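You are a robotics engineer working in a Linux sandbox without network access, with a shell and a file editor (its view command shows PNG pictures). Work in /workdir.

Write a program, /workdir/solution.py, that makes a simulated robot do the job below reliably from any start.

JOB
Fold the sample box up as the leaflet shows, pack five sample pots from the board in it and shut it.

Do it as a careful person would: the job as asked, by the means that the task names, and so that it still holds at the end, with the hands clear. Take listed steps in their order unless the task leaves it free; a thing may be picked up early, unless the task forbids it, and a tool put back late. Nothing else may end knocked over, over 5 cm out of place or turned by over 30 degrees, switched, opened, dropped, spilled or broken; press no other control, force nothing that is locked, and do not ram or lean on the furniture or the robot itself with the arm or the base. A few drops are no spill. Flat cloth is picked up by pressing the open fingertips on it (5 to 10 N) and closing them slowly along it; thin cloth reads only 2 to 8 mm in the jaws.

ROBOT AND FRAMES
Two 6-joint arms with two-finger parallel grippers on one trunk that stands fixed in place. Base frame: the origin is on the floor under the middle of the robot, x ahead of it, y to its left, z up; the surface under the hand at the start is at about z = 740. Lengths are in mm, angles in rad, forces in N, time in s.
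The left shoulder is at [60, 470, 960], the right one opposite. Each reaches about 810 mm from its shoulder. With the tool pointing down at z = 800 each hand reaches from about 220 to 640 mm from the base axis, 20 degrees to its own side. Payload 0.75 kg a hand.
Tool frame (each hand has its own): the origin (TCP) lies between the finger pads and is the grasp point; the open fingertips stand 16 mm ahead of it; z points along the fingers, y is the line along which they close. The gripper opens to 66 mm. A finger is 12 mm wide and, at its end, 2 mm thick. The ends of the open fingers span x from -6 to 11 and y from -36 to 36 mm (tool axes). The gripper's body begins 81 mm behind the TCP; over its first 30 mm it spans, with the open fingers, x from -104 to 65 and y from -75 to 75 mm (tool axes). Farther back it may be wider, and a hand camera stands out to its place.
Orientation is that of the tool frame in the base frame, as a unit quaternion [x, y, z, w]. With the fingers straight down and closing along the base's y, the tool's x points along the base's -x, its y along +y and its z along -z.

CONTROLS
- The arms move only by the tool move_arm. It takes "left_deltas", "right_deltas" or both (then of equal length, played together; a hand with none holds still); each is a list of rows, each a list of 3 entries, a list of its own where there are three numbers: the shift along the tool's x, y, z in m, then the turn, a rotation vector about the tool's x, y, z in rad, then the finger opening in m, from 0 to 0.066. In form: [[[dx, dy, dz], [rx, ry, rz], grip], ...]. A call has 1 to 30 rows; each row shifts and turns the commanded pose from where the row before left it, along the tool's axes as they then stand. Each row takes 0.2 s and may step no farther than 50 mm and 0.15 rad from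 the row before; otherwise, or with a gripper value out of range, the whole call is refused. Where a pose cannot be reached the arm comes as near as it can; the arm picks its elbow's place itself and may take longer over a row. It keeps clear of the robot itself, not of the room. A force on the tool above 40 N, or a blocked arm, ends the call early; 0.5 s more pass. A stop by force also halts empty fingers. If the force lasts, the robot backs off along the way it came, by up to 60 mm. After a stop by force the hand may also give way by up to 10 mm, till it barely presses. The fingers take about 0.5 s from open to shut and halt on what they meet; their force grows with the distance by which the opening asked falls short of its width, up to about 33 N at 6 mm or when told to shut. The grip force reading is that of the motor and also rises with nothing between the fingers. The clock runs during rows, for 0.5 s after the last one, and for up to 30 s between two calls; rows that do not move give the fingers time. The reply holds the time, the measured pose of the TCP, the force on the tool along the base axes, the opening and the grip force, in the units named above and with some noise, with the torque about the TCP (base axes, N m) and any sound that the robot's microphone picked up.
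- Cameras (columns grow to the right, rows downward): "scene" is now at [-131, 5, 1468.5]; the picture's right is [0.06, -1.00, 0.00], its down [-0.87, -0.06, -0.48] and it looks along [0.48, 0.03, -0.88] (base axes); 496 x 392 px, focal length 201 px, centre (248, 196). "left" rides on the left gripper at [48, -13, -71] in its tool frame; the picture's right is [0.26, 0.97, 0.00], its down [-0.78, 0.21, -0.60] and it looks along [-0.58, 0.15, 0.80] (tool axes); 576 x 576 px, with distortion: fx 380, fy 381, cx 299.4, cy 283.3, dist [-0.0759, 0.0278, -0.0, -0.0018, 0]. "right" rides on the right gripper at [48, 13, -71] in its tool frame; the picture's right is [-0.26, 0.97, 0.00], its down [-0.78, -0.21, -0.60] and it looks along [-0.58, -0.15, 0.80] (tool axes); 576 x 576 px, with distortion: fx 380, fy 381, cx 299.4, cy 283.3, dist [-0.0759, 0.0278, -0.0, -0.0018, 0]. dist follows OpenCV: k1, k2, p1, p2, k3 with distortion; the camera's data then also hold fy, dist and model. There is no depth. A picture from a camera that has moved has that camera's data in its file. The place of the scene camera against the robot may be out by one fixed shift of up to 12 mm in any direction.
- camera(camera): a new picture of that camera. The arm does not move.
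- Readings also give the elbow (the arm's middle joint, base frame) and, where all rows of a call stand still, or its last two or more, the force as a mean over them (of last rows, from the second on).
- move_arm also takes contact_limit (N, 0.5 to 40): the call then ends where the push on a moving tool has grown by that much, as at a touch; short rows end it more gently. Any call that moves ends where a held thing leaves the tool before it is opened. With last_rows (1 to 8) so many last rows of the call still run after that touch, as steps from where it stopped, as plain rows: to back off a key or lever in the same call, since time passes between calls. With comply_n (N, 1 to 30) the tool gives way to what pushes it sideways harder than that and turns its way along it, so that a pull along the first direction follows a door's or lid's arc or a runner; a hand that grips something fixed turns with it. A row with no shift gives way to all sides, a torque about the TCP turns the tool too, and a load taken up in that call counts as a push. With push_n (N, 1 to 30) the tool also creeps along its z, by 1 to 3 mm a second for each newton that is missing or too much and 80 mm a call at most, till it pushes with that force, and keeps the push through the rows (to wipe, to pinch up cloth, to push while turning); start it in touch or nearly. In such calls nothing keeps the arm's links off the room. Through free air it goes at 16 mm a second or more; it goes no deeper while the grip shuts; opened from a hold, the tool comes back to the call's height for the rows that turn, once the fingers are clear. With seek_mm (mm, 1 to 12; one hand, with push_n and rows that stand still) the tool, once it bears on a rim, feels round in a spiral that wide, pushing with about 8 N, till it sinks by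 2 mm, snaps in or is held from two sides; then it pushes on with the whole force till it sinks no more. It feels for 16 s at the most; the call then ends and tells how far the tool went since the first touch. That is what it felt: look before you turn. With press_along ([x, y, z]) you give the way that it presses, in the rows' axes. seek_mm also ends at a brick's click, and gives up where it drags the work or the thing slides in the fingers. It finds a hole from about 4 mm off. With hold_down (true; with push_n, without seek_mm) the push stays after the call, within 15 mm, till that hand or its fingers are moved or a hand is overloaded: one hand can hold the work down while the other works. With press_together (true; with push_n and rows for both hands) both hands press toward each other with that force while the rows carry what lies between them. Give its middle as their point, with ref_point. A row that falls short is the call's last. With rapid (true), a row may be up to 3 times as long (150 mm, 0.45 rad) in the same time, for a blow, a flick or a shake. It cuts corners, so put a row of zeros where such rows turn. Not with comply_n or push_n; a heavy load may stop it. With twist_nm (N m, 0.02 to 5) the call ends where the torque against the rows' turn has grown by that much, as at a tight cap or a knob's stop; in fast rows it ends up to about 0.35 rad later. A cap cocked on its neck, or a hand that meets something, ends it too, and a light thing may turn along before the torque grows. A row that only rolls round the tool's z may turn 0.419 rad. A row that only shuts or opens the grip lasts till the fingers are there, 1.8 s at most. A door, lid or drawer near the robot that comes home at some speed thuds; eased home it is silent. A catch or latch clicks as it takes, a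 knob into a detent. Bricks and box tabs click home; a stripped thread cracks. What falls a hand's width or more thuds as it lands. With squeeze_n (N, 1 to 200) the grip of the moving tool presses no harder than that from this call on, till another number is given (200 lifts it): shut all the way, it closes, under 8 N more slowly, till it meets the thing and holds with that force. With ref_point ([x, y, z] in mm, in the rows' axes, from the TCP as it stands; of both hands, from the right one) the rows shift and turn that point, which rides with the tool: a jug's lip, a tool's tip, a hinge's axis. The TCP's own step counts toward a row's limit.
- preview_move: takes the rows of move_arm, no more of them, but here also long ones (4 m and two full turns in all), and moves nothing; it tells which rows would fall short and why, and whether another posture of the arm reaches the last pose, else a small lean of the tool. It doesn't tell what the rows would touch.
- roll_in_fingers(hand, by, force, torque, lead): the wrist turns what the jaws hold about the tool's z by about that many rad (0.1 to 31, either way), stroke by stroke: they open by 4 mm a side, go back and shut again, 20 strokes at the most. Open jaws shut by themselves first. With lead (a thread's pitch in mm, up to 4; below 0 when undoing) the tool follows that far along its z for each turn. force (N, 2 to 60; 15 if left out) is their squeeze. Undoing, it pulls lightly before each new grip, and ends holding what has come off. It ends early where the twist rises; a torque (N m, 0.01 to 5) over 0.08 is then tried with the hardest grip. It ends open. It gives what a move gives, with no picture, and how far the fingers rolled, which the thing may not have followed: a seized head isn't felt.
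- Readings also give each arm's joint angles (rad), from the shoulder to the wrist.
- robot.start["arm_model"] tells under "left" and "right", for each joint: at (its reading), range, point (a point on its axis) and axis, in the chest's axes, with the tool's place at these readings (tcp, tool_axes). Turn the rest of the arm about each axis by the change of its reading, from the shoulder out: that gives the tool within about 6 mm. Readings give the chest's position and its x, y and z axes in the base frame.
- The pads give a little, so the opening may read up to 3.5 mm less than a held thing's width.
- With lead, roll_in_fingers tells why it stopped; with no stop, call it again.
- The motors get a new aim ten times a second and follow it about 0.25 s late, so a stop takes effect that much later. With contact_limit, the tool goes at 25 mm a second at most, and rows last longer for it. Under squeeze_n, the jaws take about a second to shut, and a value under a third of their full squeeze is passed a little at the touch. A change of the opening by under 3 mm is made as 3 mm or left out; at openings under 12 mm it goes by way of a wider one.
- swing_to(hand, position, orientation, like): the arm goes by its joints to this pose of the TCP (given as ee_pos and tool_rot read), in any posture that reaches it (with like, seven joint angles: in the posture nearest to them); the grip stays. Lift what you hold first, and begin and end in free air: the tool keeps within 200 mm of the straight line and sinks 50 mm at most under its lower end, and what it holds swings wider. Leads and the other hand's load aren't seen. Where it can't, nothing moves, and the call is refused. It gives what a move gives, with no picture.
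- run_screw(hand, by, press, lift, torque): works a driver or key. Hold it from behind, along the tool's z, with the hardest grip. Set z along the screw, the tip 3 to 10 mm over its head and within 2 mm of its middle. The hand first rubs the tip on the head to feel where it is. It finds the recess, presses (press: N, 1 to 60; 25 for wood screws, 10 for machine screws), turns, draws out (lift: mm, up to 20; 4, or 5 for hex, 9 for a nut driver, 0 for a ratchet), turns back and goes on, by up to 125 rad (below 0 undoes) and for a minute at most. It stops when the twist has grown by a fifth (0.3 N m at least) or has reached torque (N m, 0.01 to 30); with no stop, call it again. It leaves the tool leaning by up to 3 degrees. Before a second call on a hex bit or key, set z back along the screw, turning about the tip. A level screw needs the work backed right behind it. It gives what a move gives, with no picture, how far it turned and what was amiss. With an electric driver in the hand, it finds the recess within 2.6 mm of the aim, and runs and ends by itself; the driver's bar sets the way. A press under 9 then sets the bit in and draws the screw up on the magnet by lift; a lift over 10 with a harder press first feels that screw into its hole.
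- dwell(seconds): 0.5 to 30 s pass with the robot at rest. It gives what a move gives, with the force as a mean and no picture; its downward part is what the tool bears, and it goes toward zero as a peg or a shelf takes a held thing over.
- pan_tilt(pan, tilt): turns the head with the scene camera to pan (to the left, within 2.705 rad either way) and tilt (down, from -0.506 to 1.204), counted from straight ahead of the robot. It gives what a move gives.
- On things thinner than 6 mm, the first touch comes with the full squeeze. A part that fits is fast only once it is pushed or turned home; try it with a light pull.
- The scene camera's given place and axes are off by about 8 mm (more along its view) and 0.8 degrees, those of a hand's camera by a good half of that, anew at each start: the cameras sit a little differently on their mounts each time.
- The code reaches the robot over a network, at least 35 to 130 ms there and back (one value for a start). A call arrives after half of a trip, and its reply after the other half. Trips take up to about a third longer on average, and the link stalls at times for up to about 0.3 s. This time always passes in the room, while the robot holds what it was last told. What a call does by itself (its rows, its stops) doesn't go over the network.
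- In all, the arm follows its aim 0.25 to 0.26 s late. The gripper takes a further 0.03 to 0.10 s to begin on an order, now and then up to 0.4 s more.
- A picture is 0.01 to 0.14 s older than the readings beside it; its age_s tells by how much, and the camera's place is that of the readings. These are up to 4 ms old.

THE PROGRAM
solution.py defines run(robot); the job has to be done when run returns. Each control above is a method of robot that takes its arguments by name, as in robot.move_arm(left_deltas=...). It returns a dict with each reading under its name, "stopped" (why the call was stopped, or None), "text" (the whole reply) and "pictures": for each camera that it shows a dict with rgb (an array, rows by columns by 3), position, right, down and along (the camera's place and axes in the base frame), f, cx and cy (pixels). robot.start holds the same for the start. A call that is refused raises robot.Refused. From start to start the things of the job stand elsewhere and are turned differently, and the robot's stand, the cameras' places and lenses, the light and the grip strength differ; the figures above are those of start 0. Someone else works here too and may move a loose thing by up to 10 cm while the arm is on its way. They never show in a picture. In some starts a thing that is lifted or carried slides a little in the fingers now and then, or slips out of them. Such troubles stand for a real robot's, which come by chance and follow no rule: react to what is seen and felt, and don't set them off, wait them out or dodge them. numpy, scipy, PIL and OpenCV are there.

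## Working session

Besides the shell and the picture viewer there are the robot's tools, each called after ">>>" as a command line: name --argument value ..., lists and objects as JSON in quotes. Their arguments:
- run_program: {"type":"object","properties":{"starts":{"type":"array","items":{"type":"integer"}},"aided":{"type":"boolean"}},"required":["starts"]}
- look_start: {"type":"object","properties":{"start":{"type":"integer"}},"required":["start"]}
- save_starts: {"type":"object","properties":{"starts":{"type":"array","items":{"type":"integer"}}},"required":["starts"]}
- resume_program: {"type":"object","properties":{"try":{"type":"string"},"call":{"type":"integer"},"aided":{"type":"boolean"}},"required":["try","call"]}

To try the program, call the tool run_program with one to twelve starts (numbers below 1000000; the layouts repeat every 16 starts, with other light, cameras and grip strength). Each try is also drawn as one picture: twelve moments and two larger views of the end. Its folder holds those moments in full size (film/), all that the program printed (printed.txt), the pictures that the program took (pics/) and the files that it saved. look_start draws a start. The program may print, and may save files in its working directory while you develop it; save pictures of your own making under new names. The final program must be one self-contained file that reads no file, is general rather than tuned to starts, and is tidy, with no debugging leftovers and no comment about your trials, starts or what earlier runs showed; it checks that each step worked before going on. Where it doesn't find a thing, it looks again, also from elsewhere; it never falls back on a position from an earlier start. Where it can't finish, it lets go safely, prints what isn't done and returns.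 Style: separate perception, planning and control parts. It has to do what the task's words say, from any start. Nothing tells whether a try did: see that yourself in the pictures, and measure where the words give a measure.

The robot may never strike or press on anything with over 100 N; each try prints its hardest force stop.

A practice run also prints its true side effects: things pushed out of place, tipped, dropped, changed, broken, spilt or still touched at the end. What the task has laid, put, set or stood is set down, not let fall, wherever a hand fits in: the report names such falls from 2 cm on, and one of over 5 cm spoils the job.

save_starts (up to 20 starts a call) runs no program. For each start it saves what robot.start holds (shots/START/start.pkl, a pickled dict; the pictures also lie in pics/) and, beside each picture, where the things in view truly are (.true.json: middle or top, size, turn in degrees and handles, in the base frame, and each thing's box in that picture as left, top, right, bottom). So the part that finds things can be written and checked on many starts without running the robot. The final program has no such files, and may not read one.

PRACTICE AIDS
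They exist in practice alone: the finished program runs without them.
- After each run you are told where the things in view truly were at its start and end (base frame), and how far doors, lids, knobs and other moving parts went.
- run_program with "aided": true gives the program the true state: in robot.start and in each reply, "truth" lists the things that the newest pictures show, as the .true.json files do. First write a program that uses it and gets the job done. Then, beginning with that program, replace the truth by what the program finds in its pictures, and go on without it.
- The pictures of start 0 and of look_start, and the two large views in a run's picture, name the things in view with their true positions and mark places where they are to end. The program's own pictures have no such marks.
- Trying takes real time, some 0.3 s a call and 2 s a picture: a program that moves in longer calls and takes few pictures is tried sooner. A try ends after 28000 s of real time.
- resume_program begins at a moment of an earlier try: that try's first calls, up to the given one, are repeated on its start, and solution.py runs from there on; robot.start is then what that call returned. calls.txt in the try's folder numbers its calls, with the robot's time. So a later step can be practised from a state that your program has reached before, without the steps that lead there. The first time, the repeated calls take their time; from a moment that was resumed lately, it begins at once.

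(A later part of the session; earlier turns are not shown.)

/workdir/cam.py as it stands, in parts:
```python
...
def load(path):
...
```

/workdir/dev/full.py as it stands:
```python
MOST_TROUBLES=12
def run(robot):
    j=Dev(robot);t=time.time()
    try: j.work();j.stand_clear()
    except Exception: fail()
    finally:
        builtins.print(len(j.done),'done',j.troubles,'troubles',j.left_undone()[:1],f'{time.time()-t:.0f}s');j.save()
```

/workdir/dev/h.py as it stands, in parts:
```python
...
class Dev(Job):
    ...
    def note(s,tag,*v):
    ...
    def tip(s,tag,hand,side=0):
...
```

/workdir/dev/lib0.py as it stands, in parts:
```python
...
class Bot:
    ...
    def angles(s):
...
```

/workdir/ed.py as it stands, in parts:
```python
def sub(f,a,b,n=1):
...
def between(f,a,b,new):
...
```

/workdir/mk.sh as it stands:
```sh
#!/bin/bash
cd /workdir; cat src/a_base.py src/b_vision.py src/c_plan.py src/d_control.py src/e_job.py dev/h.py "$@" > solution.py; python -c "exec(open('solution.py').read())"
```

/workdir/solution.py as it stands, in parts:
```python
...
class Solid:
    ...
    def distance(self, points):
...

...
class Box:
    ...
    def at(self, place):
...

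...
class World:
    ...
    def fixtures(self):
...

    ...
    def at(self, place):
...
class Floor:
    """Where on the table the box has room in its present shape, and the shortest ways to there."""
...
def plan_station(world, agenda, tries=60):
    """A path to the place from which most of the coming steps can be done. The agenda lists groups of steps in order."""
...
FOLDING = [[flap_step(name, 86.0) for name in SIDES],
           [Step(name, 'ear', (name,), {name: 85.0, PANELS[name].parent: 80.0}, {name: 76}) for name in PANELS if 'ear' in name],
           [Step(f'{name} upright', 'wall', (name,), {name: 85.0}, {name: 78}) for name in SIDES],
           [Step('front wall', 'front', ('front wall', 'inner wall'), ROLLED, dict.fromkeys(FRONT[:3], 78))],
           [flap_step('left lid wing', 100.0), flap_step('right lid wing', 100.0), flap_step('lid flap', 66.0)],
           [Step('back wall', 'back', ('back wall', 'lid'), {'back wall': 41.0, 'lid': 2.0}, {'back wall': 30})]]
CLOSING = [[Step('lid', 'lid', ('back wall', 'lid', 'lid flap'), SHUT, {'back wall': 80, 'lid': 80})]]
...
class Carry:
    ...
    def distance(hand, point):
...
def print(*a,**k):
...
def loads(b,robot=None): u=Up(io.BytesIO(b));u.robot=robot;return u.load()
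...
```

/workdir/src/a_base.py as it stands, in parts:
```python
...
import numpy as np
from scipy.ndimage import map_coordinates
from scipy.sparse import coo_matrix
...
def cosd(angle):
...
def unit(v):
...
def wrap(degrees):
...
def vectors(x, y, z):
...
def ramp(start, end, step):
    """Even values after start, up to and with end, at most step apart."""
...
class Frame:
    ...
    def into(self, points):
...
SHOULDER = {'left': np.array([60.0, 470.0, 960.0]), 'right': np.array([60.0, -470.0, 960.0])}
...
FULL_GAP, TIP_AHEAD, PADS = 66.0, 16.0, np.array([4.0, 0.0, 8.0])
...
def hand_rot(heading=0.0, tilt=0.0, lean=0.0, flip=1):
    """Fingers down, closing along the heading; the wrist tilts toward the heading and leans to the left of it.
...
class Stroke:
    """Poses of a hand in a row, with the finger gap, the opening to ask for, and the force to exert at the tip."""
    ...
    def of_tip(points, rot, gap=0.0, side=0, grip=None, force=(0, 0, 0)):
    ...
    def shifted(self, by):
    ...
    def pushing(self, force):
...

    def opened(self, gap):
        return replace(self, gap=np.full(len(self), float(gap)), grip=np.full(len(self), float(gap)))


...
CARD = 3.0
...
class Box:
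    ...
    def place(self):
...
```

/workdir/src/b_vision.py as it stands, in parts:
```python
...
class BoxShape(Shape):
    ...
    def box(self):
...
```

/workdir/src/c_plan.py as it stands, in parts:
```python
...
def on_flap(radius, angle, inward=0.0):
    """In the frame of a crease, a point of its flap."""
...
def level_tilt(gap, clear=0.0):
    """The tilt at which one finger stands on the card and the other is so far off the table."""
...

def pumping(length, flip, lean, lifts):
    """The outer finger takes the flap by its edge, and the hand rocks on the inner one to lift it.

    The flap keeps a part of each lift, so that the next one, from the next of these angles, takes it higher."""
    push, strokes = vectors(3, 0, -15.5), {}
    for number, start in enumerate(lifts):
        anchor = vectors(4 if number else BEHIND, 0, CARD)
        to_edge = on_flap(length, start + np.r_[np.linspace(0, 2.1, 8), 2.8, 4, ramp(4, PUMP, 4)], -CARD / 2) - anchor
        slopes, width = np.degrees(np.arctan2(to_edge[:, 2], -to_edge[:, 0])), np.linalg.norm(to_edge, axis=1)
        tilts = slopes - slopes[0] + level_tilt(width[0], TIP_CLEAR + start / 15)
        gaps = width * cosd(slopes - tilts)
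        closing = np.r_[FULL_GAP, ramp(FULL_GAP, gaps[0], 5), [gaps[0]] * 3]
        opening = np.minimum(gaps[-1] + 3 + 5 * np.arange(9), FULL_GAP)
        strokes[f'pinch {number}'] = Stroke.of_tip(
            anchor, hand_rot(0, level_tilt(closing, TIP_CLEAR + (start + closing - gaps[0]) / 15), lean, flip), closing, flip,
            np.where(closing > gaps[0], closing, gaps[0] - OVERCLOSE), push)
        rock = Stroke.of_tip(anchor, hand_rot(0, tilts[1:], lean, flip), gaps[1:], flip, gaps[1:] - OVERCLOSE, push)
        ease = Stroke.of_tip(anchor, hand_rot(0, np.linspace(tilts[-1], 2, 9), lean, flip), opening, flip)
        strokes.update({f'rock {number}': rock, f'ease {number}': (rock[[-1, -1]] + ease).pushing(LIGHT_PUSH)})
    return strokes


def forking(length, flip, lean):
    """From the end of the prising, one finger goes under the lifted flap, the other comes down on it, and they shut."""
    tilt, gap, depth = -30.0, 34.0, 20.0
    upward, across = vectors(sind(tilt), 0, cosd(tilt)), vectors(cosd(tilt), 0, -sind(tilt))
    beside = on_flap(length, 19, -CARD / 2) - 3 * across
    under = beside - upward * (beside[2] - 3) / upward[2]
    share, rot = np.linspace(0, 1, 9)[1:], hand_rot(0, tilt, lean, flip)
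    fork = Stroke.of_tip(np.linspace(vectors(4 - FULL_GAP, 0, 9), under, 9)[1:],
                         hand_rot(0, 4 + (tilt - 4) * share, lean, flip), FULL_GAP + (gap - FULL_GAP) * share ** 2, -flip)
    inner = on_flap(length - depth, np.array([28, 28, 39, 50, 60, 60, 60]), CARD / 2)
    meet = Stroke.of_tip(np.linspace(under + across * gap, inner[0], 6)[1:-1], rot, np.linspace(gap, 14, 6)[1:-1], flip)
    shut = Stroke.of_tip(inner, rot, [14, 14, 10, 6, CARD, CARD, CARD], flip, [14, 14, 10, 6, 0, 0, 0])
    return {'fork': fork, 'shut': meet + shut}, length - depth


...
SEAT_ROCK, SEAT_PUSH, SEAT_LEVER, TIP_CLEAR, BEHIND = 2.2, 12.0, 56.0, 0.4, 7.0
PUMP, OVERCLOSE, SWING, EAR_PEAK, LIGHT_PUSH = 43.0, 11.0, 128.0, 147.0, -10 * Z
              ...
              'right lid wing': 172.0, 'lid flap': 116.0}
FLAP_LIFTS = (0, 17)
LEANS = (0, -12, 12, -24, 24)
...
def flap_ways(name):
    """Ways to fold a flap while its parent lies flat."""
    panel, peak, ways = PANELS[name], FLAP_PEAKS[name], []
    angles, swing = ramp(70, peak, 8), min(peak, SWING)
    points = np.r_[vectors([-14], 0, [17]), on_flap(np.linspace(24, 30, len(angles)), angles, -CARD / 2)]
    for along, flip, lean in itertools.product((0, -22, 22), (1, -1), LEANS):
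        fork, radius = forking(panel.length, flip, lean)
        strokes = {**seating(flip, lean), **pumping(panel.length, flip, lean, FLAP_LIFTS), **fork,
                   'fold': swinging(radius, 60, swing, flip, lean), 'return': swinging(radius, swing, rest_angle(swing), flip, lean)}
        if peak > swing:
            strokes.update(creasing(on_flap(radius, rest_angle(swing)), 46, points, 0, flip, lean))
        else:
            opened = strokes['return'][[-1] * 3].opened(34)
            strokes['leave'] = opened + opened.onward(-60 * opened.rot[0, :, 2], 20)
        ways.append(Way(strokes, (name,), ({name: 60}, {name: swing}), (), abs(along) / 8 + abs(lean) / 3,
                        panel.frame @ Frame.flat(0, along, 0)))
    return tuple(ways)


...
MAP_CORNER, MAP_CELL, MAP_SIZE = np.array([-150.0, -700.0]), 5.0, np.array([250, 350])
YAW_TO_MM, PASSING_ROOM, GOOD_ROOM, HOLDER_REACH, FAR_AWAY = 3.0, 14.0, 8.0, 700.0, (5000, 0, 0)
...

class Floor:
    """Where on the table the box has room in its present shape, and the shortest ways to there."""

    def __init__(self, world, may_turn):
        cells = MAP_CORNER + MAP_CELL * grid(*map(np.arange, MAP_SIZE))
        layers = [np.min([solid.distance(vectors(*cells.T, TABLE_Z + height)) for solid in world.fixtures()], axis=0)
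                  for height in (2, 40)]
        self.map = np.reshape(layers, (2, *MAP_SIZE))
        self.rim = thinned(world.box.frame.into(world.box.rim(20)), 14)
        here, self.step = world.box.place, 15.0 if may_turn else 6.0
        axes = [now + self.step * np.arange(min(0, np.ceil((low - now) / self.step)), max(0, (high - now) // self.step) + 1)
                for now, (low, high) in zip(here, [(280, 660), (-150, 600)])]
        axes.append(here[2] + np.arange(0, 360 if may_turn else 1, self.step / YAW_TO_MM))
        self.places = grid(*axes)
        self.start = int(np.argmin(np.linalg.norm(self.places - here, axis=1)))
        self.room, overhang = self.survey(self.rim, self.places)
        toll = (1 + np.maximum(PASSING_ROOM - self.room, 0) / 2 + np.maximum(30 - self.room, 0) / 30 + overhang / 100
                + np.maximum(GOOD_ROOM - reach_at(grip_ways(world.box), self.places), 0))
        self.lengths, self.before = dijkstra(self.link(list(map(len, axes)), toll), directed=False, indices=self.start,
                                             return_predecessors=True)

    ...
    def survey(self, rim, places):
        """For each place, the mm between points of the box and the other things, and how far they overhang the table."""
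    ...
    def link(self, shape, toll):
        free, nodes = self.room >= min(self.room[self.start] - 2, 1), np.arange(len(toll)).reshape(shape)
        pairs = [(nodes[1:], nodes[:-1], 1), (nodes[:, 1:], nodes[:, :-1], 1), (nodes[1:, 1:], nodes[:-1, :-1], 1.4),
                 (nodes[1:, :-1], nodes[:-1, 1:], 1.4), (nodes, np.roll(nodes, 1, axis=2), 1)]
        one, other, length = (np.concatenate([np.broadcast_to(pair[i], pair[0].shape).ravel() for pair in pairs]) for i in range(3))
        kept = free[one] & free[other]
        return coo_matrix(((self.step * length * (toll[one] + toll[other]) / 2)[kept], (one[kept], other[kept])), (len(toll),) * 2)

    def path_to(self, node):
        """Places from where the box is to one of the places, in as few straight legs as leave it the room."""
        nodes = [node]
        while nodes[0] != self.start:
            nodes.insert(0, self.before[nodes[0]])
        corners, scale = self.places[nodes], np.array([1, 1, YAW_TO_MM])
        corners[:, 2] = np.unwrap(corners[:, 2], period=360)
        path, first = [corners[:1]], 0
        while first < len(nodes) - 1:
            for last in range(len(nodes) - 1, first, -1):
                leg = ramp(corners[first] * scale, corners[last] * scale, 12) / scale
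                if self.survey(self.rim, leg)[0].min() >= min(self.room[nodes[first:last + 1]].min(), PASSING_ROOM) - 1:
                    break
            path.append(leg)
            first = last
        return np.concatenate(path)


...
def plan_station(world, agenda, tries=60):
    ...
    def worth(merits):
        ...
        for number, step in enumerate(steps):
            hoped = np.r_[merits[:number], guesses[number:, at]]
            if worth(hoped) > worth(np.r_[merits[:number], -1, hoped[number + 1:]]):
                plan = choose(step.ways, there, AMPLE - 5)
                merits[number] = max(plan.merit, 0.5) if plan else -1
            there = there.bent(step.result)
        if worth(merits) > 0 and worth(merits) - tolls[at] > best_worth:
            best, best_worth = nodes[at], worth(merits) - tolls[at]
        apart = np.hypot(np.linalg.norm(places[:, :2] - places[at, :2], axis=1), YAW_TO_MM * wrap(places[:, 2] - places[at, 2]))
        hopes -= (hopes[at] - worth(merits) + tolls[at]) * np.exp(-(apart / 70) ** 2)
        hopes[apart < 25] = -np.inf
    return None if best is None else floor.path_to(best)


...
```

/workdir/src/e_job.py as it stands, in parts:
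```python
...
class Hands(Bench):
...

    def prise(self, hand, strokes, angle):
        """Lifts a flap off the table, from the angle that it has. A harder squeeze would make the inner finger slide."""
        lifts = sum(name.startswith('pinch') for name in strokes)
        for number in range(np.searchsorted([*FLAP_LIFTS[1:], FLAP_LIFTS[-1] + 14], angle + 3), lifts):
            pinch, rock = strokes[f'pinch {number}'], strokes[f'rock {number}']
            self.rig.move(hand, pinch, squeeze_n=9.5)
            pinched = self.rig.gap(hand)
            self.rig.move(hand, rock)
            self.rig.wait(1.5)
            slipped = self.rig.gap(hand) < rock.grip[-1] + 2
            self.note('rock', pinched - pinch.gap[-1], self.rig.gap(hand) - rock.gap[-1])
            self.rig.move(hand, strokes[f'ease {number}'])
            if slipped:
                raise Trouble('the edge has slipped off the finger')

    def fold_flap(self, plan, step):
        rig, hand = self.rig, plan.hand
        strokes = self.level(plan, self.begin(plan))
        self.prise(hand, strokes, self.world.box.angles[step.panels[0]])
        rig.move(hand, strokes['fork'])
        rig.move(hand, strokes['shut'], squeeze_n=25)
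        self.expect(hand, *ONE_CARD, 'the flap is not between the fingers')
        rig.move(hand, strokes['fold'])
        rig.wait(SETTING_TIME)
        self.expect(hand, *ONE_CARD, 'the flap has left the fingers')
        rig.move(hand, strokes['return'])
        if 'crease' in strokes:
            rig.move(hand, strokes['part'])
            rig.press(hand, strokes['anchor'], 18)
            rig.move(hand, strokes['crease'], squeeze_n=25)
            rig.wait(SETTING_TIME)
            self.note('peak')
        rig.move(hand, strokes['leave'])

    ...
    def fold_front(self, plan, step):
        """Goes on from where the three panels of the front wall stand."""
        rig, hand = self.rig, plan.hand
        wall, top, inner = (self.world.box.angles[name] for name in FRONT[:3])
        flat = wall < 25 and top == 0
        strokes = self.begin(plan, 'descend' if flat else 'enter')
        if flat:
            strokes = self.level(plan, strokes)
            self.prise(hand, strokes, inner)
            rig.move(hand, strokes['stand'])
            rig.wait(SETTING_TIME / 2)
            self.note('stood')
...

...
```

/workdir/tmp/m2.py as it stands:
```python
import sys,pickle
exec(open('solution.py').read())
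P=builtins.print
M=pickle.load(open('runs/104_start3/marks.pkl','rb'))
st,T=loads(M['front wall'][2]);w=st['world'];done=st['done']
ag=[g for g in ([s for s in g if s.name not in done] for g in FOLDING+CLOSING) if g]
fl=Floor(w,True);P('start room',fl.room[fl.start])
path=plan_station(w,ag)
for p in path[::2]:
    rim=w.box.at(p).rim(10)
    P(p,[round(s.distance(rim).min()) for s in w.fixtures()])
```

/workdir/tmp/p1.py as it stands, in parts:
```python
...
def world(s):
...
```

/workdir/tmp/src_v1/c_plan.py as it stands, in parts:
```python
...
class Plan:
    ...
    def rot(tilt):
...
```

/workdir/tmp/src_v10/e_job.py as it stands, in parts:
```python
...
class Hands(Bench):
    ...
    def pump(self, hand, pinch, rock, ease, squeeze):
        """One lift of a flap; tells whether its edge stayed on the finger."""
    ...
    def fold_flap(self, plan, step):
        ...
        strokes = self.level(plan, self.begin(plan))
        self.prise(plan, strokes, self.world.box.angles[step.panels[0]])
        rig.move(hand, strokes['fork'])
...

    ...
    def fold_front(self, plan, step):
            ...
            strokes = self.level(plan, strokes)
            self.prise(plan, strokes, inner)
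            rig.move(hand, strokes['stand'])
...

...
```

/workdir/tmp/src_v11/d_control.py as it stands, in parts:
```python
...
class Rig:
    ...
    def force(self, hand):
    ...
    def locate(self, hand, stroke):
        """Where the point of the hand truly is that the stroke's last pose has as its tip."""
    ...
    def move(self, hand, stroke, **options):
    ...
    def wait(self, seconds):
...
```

```bash
cd /workdir && sed -n 1,40p dev/x14.py | cut -c1-260; cat runs/105_*/out.txt | grep '##' | cut -c1-200 | head -70
```

```text
VARS='BCD'
def run(robot):
    j=Dev(robot);rig=j.rig;j.quiet=True
    try:
        j.survey();k=int(abs(j.world.box.x));count=0;todo=['left side','lid flap','right side','left lid wing','right lid wing']
        for rnd in range(3):
          if rnd and todo: j.move_box([[flap_step(n,0.) for n in todo]])
          for name in list(todo):
            plan=choose(flap_ways(name),j.world,AMPLE-5)
            if not plan or plan.merit<0: continue
            todo.remove(name);count+=1;var=VARS[(k+count)%len(VARS)]
            hand=plan.hand;L=PANELS[name].length
            r0=plan.way.strokes['outer seat'].rot[0];flip=int(np.sign(r0[0,1]));lean=float(np.round(np.degrees(np.arcsin(-r0[1,2]))))
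            F=None
            try:
                st0=j.begin(plan);st=j.level(plan,st0);R=st['outer seat'].rot[0]@st0['outer seat'].rot[0].T
                F=j.world.box.frame@plan.way.frame;x0=(j.spy.box().frame@plan.way.frame).origin
                pinch=st['pinch 0'];rig.move(hand,pinch,squeeze_n=8);g=rig.gap(hand);inner=F.into(rig.pose(hand,flip).tip[0]);f=rig.force(hand)@F.rot
                line=f"{var} {ab(name)} {hand[0]} {flip:+d} {lean:+.0f} d{(F.rot.T@(F.origin-SHOULDER[hand]))[:2].round()} g{g-pinch.gap[-1]:+.1f} in{inner[0]:.1f},{inner[2]:.1f} F{f[0]:.0f},{f[2]:.0f}"
                th=np.r_[np.linspace(0,2.1,5),3,4.5,ramp(4.5,43,3.5)];behind=g-L
                slide=np.interp(th,[4,22],[0,2.5 if var=='D' else 0])
                anchor=vectors(behind-slide,0,CARD);to=on_flap(L,th,-CARD/2)-anchor
                sl,w=np.degrees(np.arctan2(to[:,2],-to[:,0])),np.linalg.norm(to,axis=1)
                tilts=sl-sl[0]+level_tilt(w[0],TIP_CLEAR);gaps=w*cosd(sl-tilts)
                P={'B':17,'C':17,'D':19}[var]
                rock=Stroke.of_tip(anchor+X*(inner[0]-behind),hand_rot(0,tilts,lean,flip),gaps,flip,g-{'B':4,'C':9,'D':5.5}[var],vectors(3,0,-P)).placed(F).turned(R)
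                for part,sq in zip((th<13,(th>=13)&(th<27),th>=27),{'B':(12,12,12),'C':(8.5,5.5,3.5),'D':(10,10,10)}[var]):
                    rig.move(hand,rock[np.flatnonzero(part)],squeeze_n=sq);f=rig.force(hand)@F.rot
                    mv=(F.rot.T@((j.spy.box().frame@plan.way.frame).origin-x0))[0]
                    line+=f" | {j.spy.truth[name]['now']:.0f} g{rig.gap(hand)-g:+.1f} m{mv:.0f} F{f[0]:.0f},{f[2]:.0f}"
                rig.wait(1.5);line+=f" | {j.spy.truth[name]['now']:.0f}"
                rig.move(hand,st['ease 0']);rig.move(hand,rig.pose(hand).onward(70*Z,20))
                print('##',line,f"rest {j.spy.truth[name]['now']:.0f}")
            except Trouble as t:
                print('##',var,name,'trouble',str(t)[:60]);j.withdraw(hand)
            j.look()
    except Exception: fail()
    finally: j.save()
## D LF l -1 -0 d[-119.  393.] g+2.6 in6.1,2.9 F-3,19 | 11 g-0.3 m0 F-2,16 | 26 g-1.7 m0 F-1,14 | 43 g-3.3 m0 F-0,26 | 44 rest 20
## B LLW l +1 -24 d[317.  62.] g-2.1 in6.7,2.7 F-8,26 | 11 g-1.7 m1 F-8,24 | 25 g-2.4 m1 F-7,24 | 42 g-3.4 m1 F-7,24 | 43 rest 19
## C RS l +1 -24 d[-431.   95.] g+0.7 in6.5,2.9 F-2,18 | 11 g-2.3 m-1 F-5,14 | 0 g-8.9 m-1 F-1,15 | 0 g-9.2 m-1 F0,15 | 0 rest 0
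## D RLW l -1 +24 d[-426.  -93.] g+0.5 in7.8,2.9 F-5,12 | 11 g-0.3 m0 F-5,18 | 0 g-6.6 m-4 F5,22 | 0 g-7.3 m-4 F6,23 | 0 rest 0
## D LS l -1 -0 d[168. 274.] g-0.1 in6.9,3.1 F-3,23 | 12 g-0.3 m0 F-5,23 | 27 g-1.7 m0 F-4,24 | 46 g-3.5 m0 F-4,25 | 46 rest 21
## B RS l +1 -0 d[-367. -255.] g+1.3 in8.4,2.9 F-2,18 | 0 g-4.9 m2 F-6,11 | 0 g-5.2 m2 F-5,11 | 0 g-5.9 m2 F-5,10 | 0 rest 0
## C LLW l -1 -12 d[167. 483.] g-0.2 in6.4,2.9 F-6,23 | 11 g-0.3 m-0 F-5,20 | 25 g-1.0 m-0 F-5,23 | 40 g-5.6 m-0 F-6,21 | 38 rest 17
## D RLW l +1 +12 d[-292. -415.] g-0.9 in7.2,3.0 F-4,10 | 11 g-0.7 m4 F-3,16 | 5 g-5.6 m4 F-1,17 | 5 g-7.0 m4 F3,28 | 5 rest 5
## C LF l -1 -0 d[ 14. 319.] g+2.7 in6.7,3.1 F-6,23 | 12 g-0.5 m0 F-4,13 | 24 g-1.3 m0 F-4,25 | 6 g-9.3 m-0 F-2,21 | 6 rest 6
## D RS l -1 -0 d[-354.  280.] g-1.4 in4.6,2.9 F-4,17 | 12 g-1.2 m-2 F-3,14 | 25 g-3.8 m-1 F-3,16 | 12 g-7.3 m-1 F1,19 | 12 rest 12
## B RLW l +1 -24 d[-351.   67.] g+0.3 in8.5,2.8 F-3,11 | 11 g-1.6 m1 F-6,11 | 0 g-5.1 m0 F-5,12 | 0 g-5.7 m1 F4,26 | 0 rest 0
## D LS l -1 +12 d[250. 178.] g-0.8 in7.0,2.9 F-4,19 | 12 g-0.7 m-1 F-5,20 | 27 g-2.8 m-1 F-5,24 | 44 g-7.0 m-1 F-5,24 | 43 rest 20
## B LLW l -1 -0 d[257. 365.] g+2.3 in7.0,2.9 F-5,23 | 11 g-0.7 m0 F-6,24 | 25 g-1.4 m0 F-5,21 | 42 g-3.2 m0 F-6,22 | 43 rest 19
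## D LLW l -1 -0 d[251. 293.] g-2.0 in5.8,3.0 F-6,23 | 11 g-0.5 m0 F-6,23 | 26 g-1.4 m0 F-4,22 | 44 g-2.7 m0 F-4,23 | 44 rest 20
## B RS l +1 -12 d[-416. -107.] g-1.2 in6.5,2.9 F-4,15 | 11 g-0.4 m0 F-7,12 | 4 g-5.0 m1 F-4,13 | 4 g-5.5 m1 F-3,8 | 4 rest 4
## C LS l -1 +12 d[347. 114.] g-2.5 in5.5,3.0 F-8,24 | 12 g-0.2 m0 F-6,20 | 26 g-1.1 m0 F-7,22 | 45 g-2.9 m0 F-6,22 | 45 rest 21
## D LLW l -1 -0 d[284. 333.] g-2.9 in4.8,2.9 F-7,22 | 11 g-0.6 m0 F-5,23 | 26 g-1.2 m0 F-6,25 | 44 g-3.5 m0 F-5,23 | 44 rest 20
```

```bash
cd /workdir && cat runs/106_*/out.txt | grep '##' | cut -c1-200 | sort -k2,2 -s | head -70
```

```text
## D LF -1 -0 d[-119.  393.] a7 g-2.7 in6.1 F-2,8 | 17 g-0.7 m2 e0.6,0.0 F-3,14 | 24 g-0.7 m2 e1.0,0.5 F-2,16 | 34 g-1.3 m2 e1.4,0.3 F-1,22
## D RS +1 -24 d[-424.  110.] a8 g+0.4 in8.2 F-4,19 | 20 g-1.4 m-1 e0.5,0.0 F-7,14 | 26 g-3.0 m-1 e0.3,0.1 F-6,13 | 36 g-3.7 m-1 e1.3,0.2 F-5,14
## D RLW -1 +24 d[-415.  -76.] a0 g+0.2 in7.2 F-2,16 | 10 g-0.7 m-3 e0.7,-0.0 F-5,16 | 0 g-5.7 m-3 e2.9,-0.4 F-1,18 | 0 g-5.7 m-3 e3.2,-0.3 F2,19
## D RS -1 -0 d[-360.  278.] a0 g-1.4 in5.0 F-2,18 | 12 g-0.6 m-2 e0.8,0.1 F-5,15 | 18 g-0.9 m-2 e1.4,0.4 F-4,16 | 8 g-6.7 m0 e2.7,-0.1 F-2,13
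## D RLW +1 -24 d[-351.   70.] a2 g-1.6 in8.3 F-5,9 | 13 g-1.7 m1 e0.5,-0.2 F-7,11 | 18 g-3.3 m2 e0.4,-0.1 F-6,12 | 4 g-6.5 m2 e2.2,-0.5 F-1,13
## D RS +1 -12 d[-349. -137.] a7 g-2.5 in5.7 F-1,19 | 18 g-0.4 m0 e0.3,0.0 F-5,16 | 25 g-1.1 m0 e0.8,0.1 F-4,15 | 36 g-2.0 m0 e1.2,0.5 F-1,18
## D RLW +1 -0 d[-340. -325.] a12 g-6.0 in5.6 F-0,15 | 22 g-0.4 m0 e0.7,0.2 F-4,17 | 29 g-0.9 m0 e0.9,0.2 F-4,17 | 40 g-2.0 m0 e0.6,0.9 F-3,17
## E lid flap trouble the left hand was stopped: stopped in row 2 (left hand): the force on the tool passed its 
## E RS +1 -24 d[-425.  113.] a0 g+0.0 in7.7 F-6,16 | 11 g-0.3 m0 e0.8,-0.1 F-7,19 | 18 g-0.6 m0 e1.2,0.4 F-6,21 | 27 g-2.6 m0 e0.9,0.1 F-4,22
## E RLW -1 +24 d[-415.  -77.] a0 g+0.2 in8.0 F-4,12 | 10 g-0.4 m0 e0.3,-0.2 F-5,22 | 0 g-3.7 m0 e2.6,-0.2 F-2,26 | 0 g-4.3 m0 e2.8,0.1 F0,26
## E RS -1 -0 d[-360.  254.] a8 g-2.5 in5.7 F-2,19 | 19 g-0.8 m-1 e0.7,0.1 F-5,22 | 26 g-1.1 m-1 e1.2,0.4 F-2,23 | 36 g-2.1 m-1 e1.8,0.5 F-0,27
## E RLW +1 -24 d[-345.   74.] a4 g-0.8 in8.5 F-3,9 | 15 g-0.5 m0 e0.7,-0.0 F-5,20 | 19 g-0.6 m0 e1.1,0.2 F-5,18 | 4 g-5.1 m0 e3.5,-0.5 F2,25
## E RS +1 -12 d[-347. -138.] a12 g-1.8 in5.7 F-3,20 | 23 g-0.7 m0 e0.5,0.2 F-5,20 | 30 g-1.4 m0 e1.0,0.1 F-4,22 | 40 g-2.2 m0 e1.3,0.4 F1,29
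## E RLW +1 -0 d[-340. -325.] a7 g-2.9 in7.2 F-6,12 | 18 g-0.5 m0 e0.5,0.2 F-4,22 | 24 g-0.9 m0 e0.8,0.5 F-5,23 | 35 g-1.3 m0 e1.1,0.9 F-3,24
## F LF -1 -0 d[-119.  393.] a0 g+0.6 in6.6 F-4,12 | 10 g-0.3 m3 e1.2,0.4 F-7,14 | 17 g-0.7 m3 e2.0,0.2 F-6,16 | 26 g-1.3 m3 e2.3,0.6 F-6,18
## F RS +1 -24 d[-420.  106.] a16 g-0.3 in6.7 F-3,20 | 29 g-2.6 m-0 e2.0,-0.1 F-7,17 | 36 g-3.3 m-0 e2.6,0.2 F-7,16 | 47 g-4.6 m-0 e3.5,-0.0 F-2,20
## F RLW -1 +24 d[-413.  -73.] a8 g-0.5 in7.5 F-7,14 | 19 g-0.7 m-0 e2.3,0.0 F-9,16 | 26 g-1.3 m-0 e2.7,0.4 F-7,15 | 35 g-4.0 m-0 e2.0,0.1 F-4,18
## F RS -1 -0 d[-360.  254.] a13 g-3.9 in5.1 F1,22 | 25 g-0.8 m-1 e1.1,0.4 F-8,15 | 32 g-1.5 m-1 e1.7,0.4 F-5,18 | 43 g-3.4 m-1 e1.7,0.4 F-6,19
## F RLW +1 -24 d[-355.   67.] a2 g-1.1 in8.3 F-6,8 | 12 g-0.8 m7 e2.5,0.5 F-7,15 | 17 g-1.0 m7 e2.8,0.6 F-4,18 | 2 g-4.8 m7 e5.0,-0.0 F1,22
## F RS +1 -12 d[-354. -134.] a0 g-2.3 in5.3 F-3,20 | 10 g-1.5 m2 e1.8,-0.0 F-8,16 | 17 g-2.0 m2 e2.2,0.3 F-7,15 | 27 g-2.4 m2 e2.4,0.6 F-6,18
## F RLW +1 -0 d[-340. -325.] a0 g-0.3 in6.1 F-5,10 | 10 g-0.4 m1 e1.3,0.2 F-10,15 | 17 g-0.6 m1 e1.4,0.3 F-9,16 | 27 g-1.3 m1 e2.0,0.9 F-6,16
## G LF -1 -0 d[-119.  393.] a11 g-4.4 in5.4 F-2,11 | 22 g-0.6 m0 e0.6,-0.1 F-7,20 | 28 g-0.9 m0 e1.0,0.1 F-6,21 | 39 g-1.3 m0 e1.6,0.3 F-5,31
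## G RS +1 -24 d[-421.  108.] a12 g+0.0 in7.8 F-2,17 | 24 g-1.0 m0 e1.0,0.0 F-10,22 | 31 g-1.6 m0 e1.7,0.3 F-6,27 | 42 g-2.9 m0 e2.2,0.5 F-2,28
## G RLW -1 +24 d[-414.  -74.] a0 g-0.2 in7.7 F-3,13 | 10 g-0.3 m0 e0.7,0.1 F-9,23 | 17 g-1.0 m0 e1.2,0.1 F-7,24 | 28 g-1.9 m0 e1.7,0.4 F-4,26
## G RS -1 -0 d[-358.  256.] a17 g-4.2 in6.6 F3,22 | 30 g-1.2 m0 e1.1,0.4 F-8,25 | 37 g-2.0 m0 e1.8,0.8 F-3,25 | 48 g-3.1 m0 e2.6,0.4 F-1,30
## G RLW +1 -24 d[-356.   66.] a0 g-0.5 in7.5 F-5,10 | 11 g-0.4 m0 e1.0,0.2 F-9,20 | 17 g-0.8 m0 e1.4,0.6 F-6,24 | 2 g-5.2 m0 e4.1,-0.3 F-1,25
## G RS +1 -12 d[-345. -140.] a15 g-2.5 in5.8 F-1,22 | 26 g-1.3 m-1 e0.5,0.1 F-8,24 | 34 g-2.0 m-1 e1.1,0.1 F-6,25 | 45 g-3.1 m0 e1.8,0.4 F-5,26
## G RLW +1 -0 d[-340. -325.] a14 g-8.2 in6.1 F-0,20 | 26 g-0.4 m0 e0.5,-0.0 F-11,21 | 34 g-0.7 m0 e0.8,0.4 F-9,24 | 44 g-1.1 m0 e1.1,0.7 F-6,26
```

```bash
cd /workdir && cp -r src tmp/src_v12 && cat ed.py && cat > tmp/e.py <<'E'
from ed import *
between('C', "def pumping(", "def forking(", '''def pumping(length, flip, lean, lifts):
    """The outer finger takes the flap by its edge, and the hand rocks on the inner one to lift it.

    The flap keeps a part of each lift, so that the next one, from the next of these angles, takes it higher."""
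    strokes = {}
    for number, start in enumerate(lifts):
        anchors = vectors((4 if number else BEHIND) - np.interp(RISES, [4, 22], [0, 2]), 0, CARD)
        to_edge = on_flap(length, start + RISES, -CARD / 2) - anchors
        slopes, width = np.degrees(np.arctan2(to_edge[:, 2], -to_edge[:, 0])), np.linalg.norm(to_edge, axis=1)
        tilts = slopes - slopes[0] + level_tilt(width[0], TIP_CLEAR + start / 15)
        gaps = width * cosd(slopes - tilts)
        closing = np.r_[FULL_GAP, ramp(FULL_GAP, gaps[0], 5), [gaps[0]] * 3]
        opening = np.minimum(gaps[-1] + 3 + 5 * np.arange(9), FULL_GAP)
        strokes[f'pinch {number}'] = Stroke.of_tip(
            anchors[0], hand_rot(0, level_tilt(closing, TIP_CLEAR + (start + closing - gaps[0]) / 15), lean, flip), closing, flip,
            np.where(closing > gaps[0], closing, gaps[0] - OVERCLOSE), (3, 0, -15.5))
        rock = Stroke.of_tip(anchors, hand_rot(0, tilts, lean, flip), gaps, flip, gaps[0] - OVERCLOSE / 2, (3, 0, -19))
        ease = Stroke.of_tip(anchors[-1], hand_rot(0, np.linspace(tilts[-1], 2, 9), lean, flip), opening, flip)
        strokes.update({f'rock {number}': rock, f'ease {number}': (rock[[-1, -1]] + ease).pushing(LIGHT_PUSH)})
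    return strokes


def firming(hand, crease):
    """The force to add through a rock: an arm that lifts an edge toward itself tends to lose its footing."""
    away = np.clip(0.15 + 3 * unit(crease.into(SHOULDER[hand]))[0], 0, 1)
    return away * vectors(5, 0, np.interp(RISES, [22, 36], [-6, 0])) @ crease.rot.T


''')
sub('C', "FLAP_LIFTS = (0, 17)", "FLAP_LIFTS, RISES = (0, 17), np.r_[np.linspace(0, 2.1, 5), 3, 4.5, ramp(4.5, PUMP, 3.5)]")
sub('C', "(), abs(along) / 8 + abs(lean) / 3,\n                        panel.frame @", "(), abs(along) / 8 + lean ** 2 / 45,\n                        panel.frame @")
sub('A', '''    def opened(self, gap):''', '''    def widened(self, by):
        """The same way of one fingertip, with the other finger so much farther from it."""
        across = self.rot[..., 1]
        side = np.sign(((self.tip - self.tcp) * across).sum(-1, keepdims=True))
        return replace(self, tcp=self.tcp - side * across * by / 2, gap=self.gap + by, grip=np.clip(self.grip + by, 0, FULL_GAP))

    def opened(self, gap):''')
between('J', "    def prise(", "    def fold_flap(", '''    def pump(self, plan, pinch, rock, ease):
        """Rocks from where the fingers have come to stand; tells whether they still had the edge at the end."""
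        rig, hand, crease = self.rig, plan.hand, self.world.box.frame @ plan.way.frame
        rig.move(hand, pinch, squeeze_n=8)
        gap, inward = rig.gap(hand), crease.rot[:, 0]
        wider = np.clip(gap - pinch.gap[-1], -8, 8)
        slid = inward * ((rig.locate(hand, pinch.widened(wider)) - pinch.tip[-1]) @ inward)
        rig.move(hand, rock.widened(wider).shifted(slid).pushing(rock.force + firming(hand, crease)), squeeze_n=10)
        rig.wait(1.5)
        held = rig.gap(hand) > gap - 4.8
        self.note('rock', wider, rig.gap(hand) - gap, crease.into(SHOULDER[hand])[0].round(), rig.force(hand)[2])
        rig.move(hand, ease.widened(wider).shifted(slid))
        return held

    def prise(self, plan, strokes, angle):
        """Lifts a flap off the table, from the angle that it has. A lift in which the edge seems to slip is done again."""
        lifts = sum(name.startswith('pinch') for name in strokes)
        for number in range(np.searchsorted([*FLAP_LIFTS[1:], FLAP_LIFTS[-1] + 14], angle + 3), lifts):
            for _ in range(1 if number else 3):
                if self.pump(plan, *(strokes[f'{name} {number}'] for name in ('pinch', 'rock', 'ease'))):
                    break

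''')
sub('J', "self.prise(hand, strokes, self.world.box.angles[step.panels[0]])", "self.prise(plan, strokes, self.world.box.angles[step.panels[0]])")
sub('J', "self.prise(hand, strokes, inner)", "self.prise(plan, strokes, inner)")
# floor: signed distance inside thin things
sub('C', "self.map = np.reshape(layers, (2, *MAP_SIZE))", "self.map = np.array([layer - MAP_CELL * distance_transform_edt(layer < 0) for layer in np.reshape(layers, (2, *MAP_SIZE))])")
sub('A', "from scipy.ndimage import map_coordinates", "from scipy.ndimage import distance_transform_edt, map_coordinates")
E
python -c "exec(open('tmp/e.py').read())" && ./mk.sh dev/full.py && python tmp/m2.py | head -12
```

```text
def sub(f,a,b,n=1):
    f={'A':'src/a_base.py','B':'src/b_vision.py','C':'src/c_plan.py','D':'src/d_control.py','J':'src/e_job.py','H':'dev/h.py'}.get(f,f)
    s=open(f).read(); assert s.count(a)>=1,(f,a); assert n==0 or s.count(a)==1,('many',f,a); open(f,'w').write(s.replace(a,b))
def between(f,a,b,new):
    f={'A':'src/a_base.py','B':'src/b_vision.py','C':'src/c_plan.py','D':'src/d_control.py','J':'src/e_job.py','H':'dev/h.py'}.get(f,f)
    s=open(f).read(); assert s.count(a)==1,(f,a,s.count(a)); i=s.index(a); j=s.index(b,i+1); open(f,'w').write(s[:i]+new+s[j:])
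start room -77.0
[ 457.4   87.6 -159.4] [153, -4, 213, 214, 87, 37, 8, 8, 16]
[ 471.8   99.6 -164.2] [170, -2, 200, 200, 86, 38, 11, 8, 21]
[ 486.2  111.6 -169. ] [189, -2, 189, 189, 80, 38, 8, 8, 34]
[ 500.6  123.6 -173.8] [203, -2, 181, 182, 75, 36, 8, 8, 51]
[ 515.   135.6 -178.6] [202, -2, 176, 177, 74, 35, 8, 8, 49]
[ 529.4  147.6 -183.4] [198, -2, 171, 172, 71, 44, 8, 8, 53]
[ 543.8  159.6 -188.2] [194, -2, 162, 163, 65, 61, 8, 8, 64]
[ 558.2  171.6 -193. ] [191, -2, 149, 150, 67, 63, 8, 8, 82]
[ 572.6  183.6 -197.8] [189, -2, 133, 134, 78, 67, 10, 15, 103]
[ 587.   195.6 -202.6] [189, -2, 114, 115, 89, 80, 8, 34, 124]
[ 601.4  207.6 -207.4] [190, -2, 91, 92, 89, 101, 13, 52, 142]
```

```bash
cd /workdir && grep -c "not where it was" runs/*/out.txt | grep -v ":0" | head -20; grep -h "left the tool" runs/*/out.txt | cut -c1-120 | sort | uniq -c | sort -rn | head -5; cat > tmp/m3.py <<'E'
import sys,pickle
exec(open('solution.py').read())
P=builtins.print
# look for jumps of pots in the marks of full runs
for f in sorted(glob.glob('runs/*/marks.pkl'))[-60:]:
    try: M=pickle.load(open(f,'rb'))
    except Exception: continue
    prev=None
    for k,(t,n,b) in M.items():
        try: st,T=loads(b)
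        except Exception: break
        pots=np.array([p['centre'][:2] for p in T.get('pots',[])])
        if k.startswith('before pots'): break
        if prev is not None and len(pots)==5 and len(prev)==5:
            d=cdist(pots,prev).min(1)
            if d.max()>12: P(f,k,d.round())
        if len(pots)==5: prev=pots
E
python tmp/m3.py
```

```text
runs/086_start12/out.txt:7
runs/089_start0/out.txt:9
runs/089_start12/out.txt:6
runs/089_start4/out.txt:9
runs/089_start9/out.txt:7
runs/099_start8/out.txt:3
runs/102_start12/out.txt:3
runs/104_start3/out.txt:7
      2    STOP 594 move_arm stopped in row 3 (right hand): the held thing left the tool; the commanded pose is now the
      1 <run_path>.Trouble: the left hand was stopped: stopped in row 3 (left hand): the held thing left the tool; the commanded
      1    STOP 371 move_arm stopped in row 4 (left hand): the held thing left the tool; the commanded pose is now the 
      1    STOP 360 move_arm stopped in row 23 (left hand): the held thing left the tool; the commanded pose is now the
      1    STOP 335 move_arm stopped in row 8 (left hand): the held thing left the tool; the commanded pose is now the 
runs/104_start3/marks.pkl before front wall'' [51. 54. 42. 81. 15.]
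runs/104_start3/marks.pkl before left lid wing [59. 69. 10. 71. 16.]
runs/104_start3/marks.pkl before back wall [14. 17. 34. 23. 17.]
runs/104_start6/marks.pkl before front wall [30. 41. 29. 46. 43.]
```

```bash
cd /workdir && for f in runs/*/out.txt; do n=$(grep -c "^   survey" $f); if [ "$n" -gt 1 ]; then echo $f $n; fi; done; grep -h "== survey" runs/*/out.txt | awk '{print $7}' | sort | uniq -c | sort -rn | head -40; grep -E "TROUBLE|STOP|^== |station|found" runs/104_start6/out.txt | cut -c1-150 | sed -n '18,44p'
```

```text
      5 409,206,-19
      5 370,232,-65
      5 344,172,-68
      4 350,170,-4
      4 336,204,-102
      2 341,211,-88
      2 315,136,-98
      2 294,197,-63
      1 404,277,-96
== before right side''' call 173 t 402 399,336,-79 
   TROUBLE the edge has slipped off the finger | 399,345,-80 RS:22
   found 30.0 | 399,345,-80 
== before right side'''' call 196 t 451 399,345,-80 
== right side call 218 t 508 400,346,-81 
== before right front ear call 218 t 508 400,346,-81 
   TROUBLE the right front ear may not have stayed | 424,342,-89 
   found 81.0 | 424,342,-89 
== right front ear call 250 t 584 424,342,-89 
== before right back ear call 250 t 584 424,342,-89 
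== right back ear call 274 t 656 420,337,-89 
== before left front ear call 274 t 656 420,337,-89 
== left front ear call 296 t 717 425,336,-88 
== before left back ear call 296 t 717 425,336,-88 
== left back ear call 318 t 774 430,329,-86 
== before left side upright call 318 t 774 430,329,-86 
== left side upright call 326 t 790 434,326,-85 
== before right side upright call 326 t 790 434,326,-85 
== right side upright call 334 t 805 433,328,-86 
   station [ 329.3  202.8 -221.2] | 433,328,-86 
== before front wall call 345 t 835 332,210,142 LS:86
   STOP 371 move_arm stopped in row 4 (left hand): the held thing left the tool; the commanded pose is now the 
== front wall call 388 t 949 332,211,142 
   station [ 515.7  539.7 -223.4] | 332,211,142 
== before lid flap call 400 t 982 512,547,138 
   TROUBLE the edge has slipped off the finger | 512,547,138 
   found 15.0 | 512,547,137 
```

```bash
cd /workdir && cat > tmp/m2.py <<'E'
import sys,pickle
exec(open('solution.py').read())
P=builtins.print
M=pickle.load(open(f'runs/{sys.argv[1]}/marks.pkl','rb'))
st,T=loads(M[sys.argv[2]][2]);w=st['world'];done=st['done']
ag=[g for g in ([s for s in g if s.name not in done] for g in FOLDING+CLOSING) if g]
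fl=Floor(w,True);P('start room',fl.room[fl.start],w.board,np.round(w.pots).tolist(),[t['centre'] for t in T['pots']])
path=plan_station(w,ag)
for p in path[::3]:
    rim=w.box.at(p).rim(10)
    P(p,[round(s.distance(rim).min()) for s in w.fixtures()])
E
python tmp/m2.py 104_start6 'right side upright'; python - <<'E'
import json
for s in (3,6):
  t=json.load(open(f'shots/{s}/pics/000_scene.true.json')) if 0 else None
import glob;print(glob.glob('shots/6/pics/*'))
E
```

```text
start room 0.4652228024162923 [445.9 -60.   10.3] [[403.0, -25.0, 749.0], [474.0, 31.0, 749.0], [418.0, -108.0, 749.0], [503.0, -136.0, 749.0], [489.0, -53.0, 749.0]] [[491.0, -49.0, 761.0], [404.0, -22.0, 761.0], [506.0, -132.0, 761.0], [420.0, -105.0, 761.0], [475.0, 35.0, 761.0]]
[434.3 322.8 -86.2] [76, 153, -1, -2, 219, 168, 303, 332, 252]
[432.8 330.5 -97.6] [70, 130, 20, 21, 230, 160, 307, 298, 225]
[ 431.2  338.3 -109. ] [59, 94, 32, 32, 211, 124, 272, 268, 194]
[ 429.7  346.  -120.4] [55, 63, 69, 70, 176, 93, 240, 231, 157]
[ 428.1  353.8 -131.8] [58, 24, 101, 102, 142, 54, 203, 208, 127]
[ 426.6  361.6 -143.1] [68, 22, 136, 137, 106, 39, 180, 193, 117]
[ 425.   369.3 -154.5] [85, -2, 172, 173, 99, 16, 163, 180, 96]
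[ 423.4  377.1 -165.9] [108, 9, 188, 188, 73, 28, 154, 196, 112]
[ 421.9  384.8 -177.3] [115, 16, 188, 188, 88, 36, 171, 203, 119]
[ 420.3  392.6 -188.6] [73, 20, 163, 164, 95, 37, 175, 205, 120]
[ 414.8  390.3 -198.7] [40, 28, 143, 145, 85, 69, 170, 222, 143]
[ 401.3  367.8 -206.2] [30, 21, 142, 144, 88, 63, 168, 223, 141]
[ 387.8  345.3 -213.7] [30, 22, 144, 146, 81, 89, 165, 226, 152]
[ 374.3  322.8 -221.2] [30, 26, 151, 153, 94, 112, 168, 243, 176]
[ 357.4  294.6 -221.2] [30, 20, 174, 176, 88, 115, 155, 236, 171]
[ 340.6  266.5 -221.2] [30, 18, 201, 202, 82, 124, 148, 230, 167]
[ 329.3  236.5 -221.2] [20, 23, 225, 226, 75, 119, 137, 219, 164]
[ 329.3  202.8 -221.2] [20, 16, 244, 245, 65, 97, 114, 200, 154]
['shots/6/pics/000_scene.png', 'shots/6/pics/000_left.json', 'shots/6/pics/000_left.png', 'shots/6/pics/000_scene.json', 'shots/6/pics/000_scene.true.json', 'shots/6/pics/000_right.true.json', 'shots/6/pics/000_right.png', 'shots/6/pics/000_left.true.json', 'shots/6/pics/000_right.json']
```

```bash
cd /workdir && cat > tmp/e.py <<'E'
from ed import *
sub('C', '''                if self.survey(self.rim, leg)[0].min() >= min(self.room[nodes[first:last + 1]].min(), PASSING_ROOM) - 1:
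                    break
''', '''                lack, allowed = (np.maximum(PASSING_ROOM - room, 0)
                                 for room in (self.survey(self.rim, leg)[0], self.room[nodes[first + 1:last + 1]]))
                if lack.max() <= allowed.max() + 1 and lack.sum() <= allowed.sum() + 3:
                    break
''')
sub('C', '''        free, nodes = self.room >= min(self.room[self.start] - 2, 1), np.arange(len(toll)).reshape(shape)
''', '''        leeway = self.room[self.start] - 3 + place_gaps(self.places, self.places[self.start]) / 25
        free, nodes = self.room >= np.minimum(leeway, 2), np.arange(len(toll)).reshape(shape)
''')
sub('C', '''class Floor:''', '''def place_gaps(places, place):
    """How far each of the places is from one place, with turns counted as mm."""
    return np.hypot(np.linalg.norm(places[:, :2] - place[:2], axis=1), YAW_TO_MM * wrap(places[:, 2] - place[2]))


class Floor:''')
sub('C', '''        apart = np.hypot(np.linalg.norm(places[:, :2] - places[at, :2], axis=1), YAW_TO_MM * wrap(places[:, 2] - places[at, 2]))
        hopes -= (hopes[at] - worth(merits) + tolls[at]) * np.exp(-(apart / 70) ** 2)
        hopes[apart < 25] = -np.inf
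''', '''        gaps = place_gaps(places, places[at])
        hopes -= (hopes[at] - worth(merits) + tolls[at]) * np.exp(-(gaps / 70) ** 2)
        hopes[gaps < 25] = -np.inf
''')
E
python -c "exec(open('tmp/e.py').read())" && ./mk.sh dev/full.py && python tmp/m2.py 104_start6 'right side upright'; python tmp/m2.py 104_start3 "before front wall'"; cat tmp/p3.py
```

```text
start room 0.4652228024162923 [445.9 -60.   10.3] [[403.0, -25.0, 749.0], [474.0, 31.0, 749.0], [418.0, -108.0, 749.0], [503.0, -136.0, 749.0], [489.0, -53.0, 749.0]] [[491.0, -49.0, 761.0], [404.0, -22.0, 761.0], [506.0, -132.0, 761.0], [420.0, -105.0, 761.0], [475.0, 35.0, 761.0]]
[434.3 322.8 -86.2] [76, 153, -1, -2, 219, 168, 303, 332, 252]
[433.6 326.3 -95. ] [74, 136, 21, 22, 226, 165, 308, 303, 231]
[ 431.5  337.1 -106.5] [61, 102, 23, 24, 219, 132, 280, 276, 200]
[ 429.3  347.8 -117.9] [55, 72, 59, 60, 186, 102, 251, 241, 169]
[ 427.2  358.5 -129.3] [56, 37, 91, 92, 154, 67, 215, 218, 138]
[ 425.   369.2 -140.8] [64, 31, 121, 123, 119, 47, 192, 207, 131]
[ 422.9  379.9 -152.2] [79, 7, 156, 157, 110, 30, 179, 193, 109]
[ 420.7  390.6 -163.6] [100, 21, 185, 185, 88, 40, 168, 208, 124]
[ 419.3  396.4 -174.9] [120, 31, 191, 191, 98, 49, 182, 217, 133]
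[ 419.3  392.3 -185.8] [82, 20, 171, 173, 96, 35, 177, 204, 119]
[ 419.3  388.2 -196.7] [48, 22, 144, 145, 83, 60, 166, 213, 132]
[ 419.3  384.1 -207.6] [31, 36, 121, 123, 98, 70, 180, 235, 151]
[ 405.7  366.4 -213.1] [30, 39, 126, 128, 97, 83, 181, 234, 154]
[ 385.2  341.9 -215.8] [30, 22, 144, 146, 84, 97, 166, 231, 159]
[ 364.8  317.3 -218.5] [30, 19, 163, 165, 86, 108, 160, 235, 170]
[ 344.3  292.8 -221.2] [30, 29, 188, 189, 97, 127, 163, 245, 179]
[ 338.7  259.  -221.2] [29, 18, 206, 207, 79, 124, 144, 227, 165]
[ 333.1  225.3 -221.2] [24, 18, 228, 229, 67, 109, 126, 209, 157]
start room 9.474382949540239 [ 366.5 -106.3   32.8] [[289.0, -58.0, 749.0], [334.0, -129.0, 749.0], [376.0, -49.0, 749.0], [424.0, -120.0, 749.0], [382.0, -201.0, 749.0]] [[329.0, -130.0, 761.0], [283.0, -59.0, 761.0], [373.0, -50.0, 761.0], [376.0, -201.0, 761.0], [420.0, -121.0, 761.0]]
[ 461.7   99.4 -136.6] [91, 9, 205, 207, 108, 124, 41, 36, 107]
exec(open('tmp/p1.py').read().split("if __name__")[0])
def simulate(s,verbose=True):
    w=world(s);todo=[list(g) for g in FOLDING+CLOSING];out=[];t0=time.time();moved=False
    while todo:
        plans=[(choose(st.ways,w,AMPLE-5),st) for st in todo[0]]
        ok=[(p,st) for p,st in plans if p and (p.merit>=GOOD_ROOM or moved)]
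        if ok:
            p,st=max(ok,key=lambda e:e[0].merit);w=w.bent(st.result);todo[0].remove(st);moved=False
            out.append(f"{''.join(x[0] for x in st.name.split()).upper()}{p.hand[0]}{p.merit:.0f}")
            if not todo[0]: todo.pop(0)
            continue
        if moved: out.append('STUCK');break
        path=plan_station(w,todo);moved=True
        if path is None: out.append('NOSTATION '+todo[0][0].name);break
        legs=''
        while len(path)>1:
            p,part=plan_slide(w,path)
            if not p: legs+='X';break
            legs+=p.hand[0];w=w.at(part[-1]);path=path[len(part)-1:]
        out.append(f"->({w.box.x:.0f},{w.box.y:.0f},{wrap(w.box.yaw):.0f}){legs}")
    print(s,' '.join(out),f'{time.time()-t0:.0f}s',flush=True)
if __name__=='__main__':
    for s in eval(sys.argv[1]): simulate(s)
```

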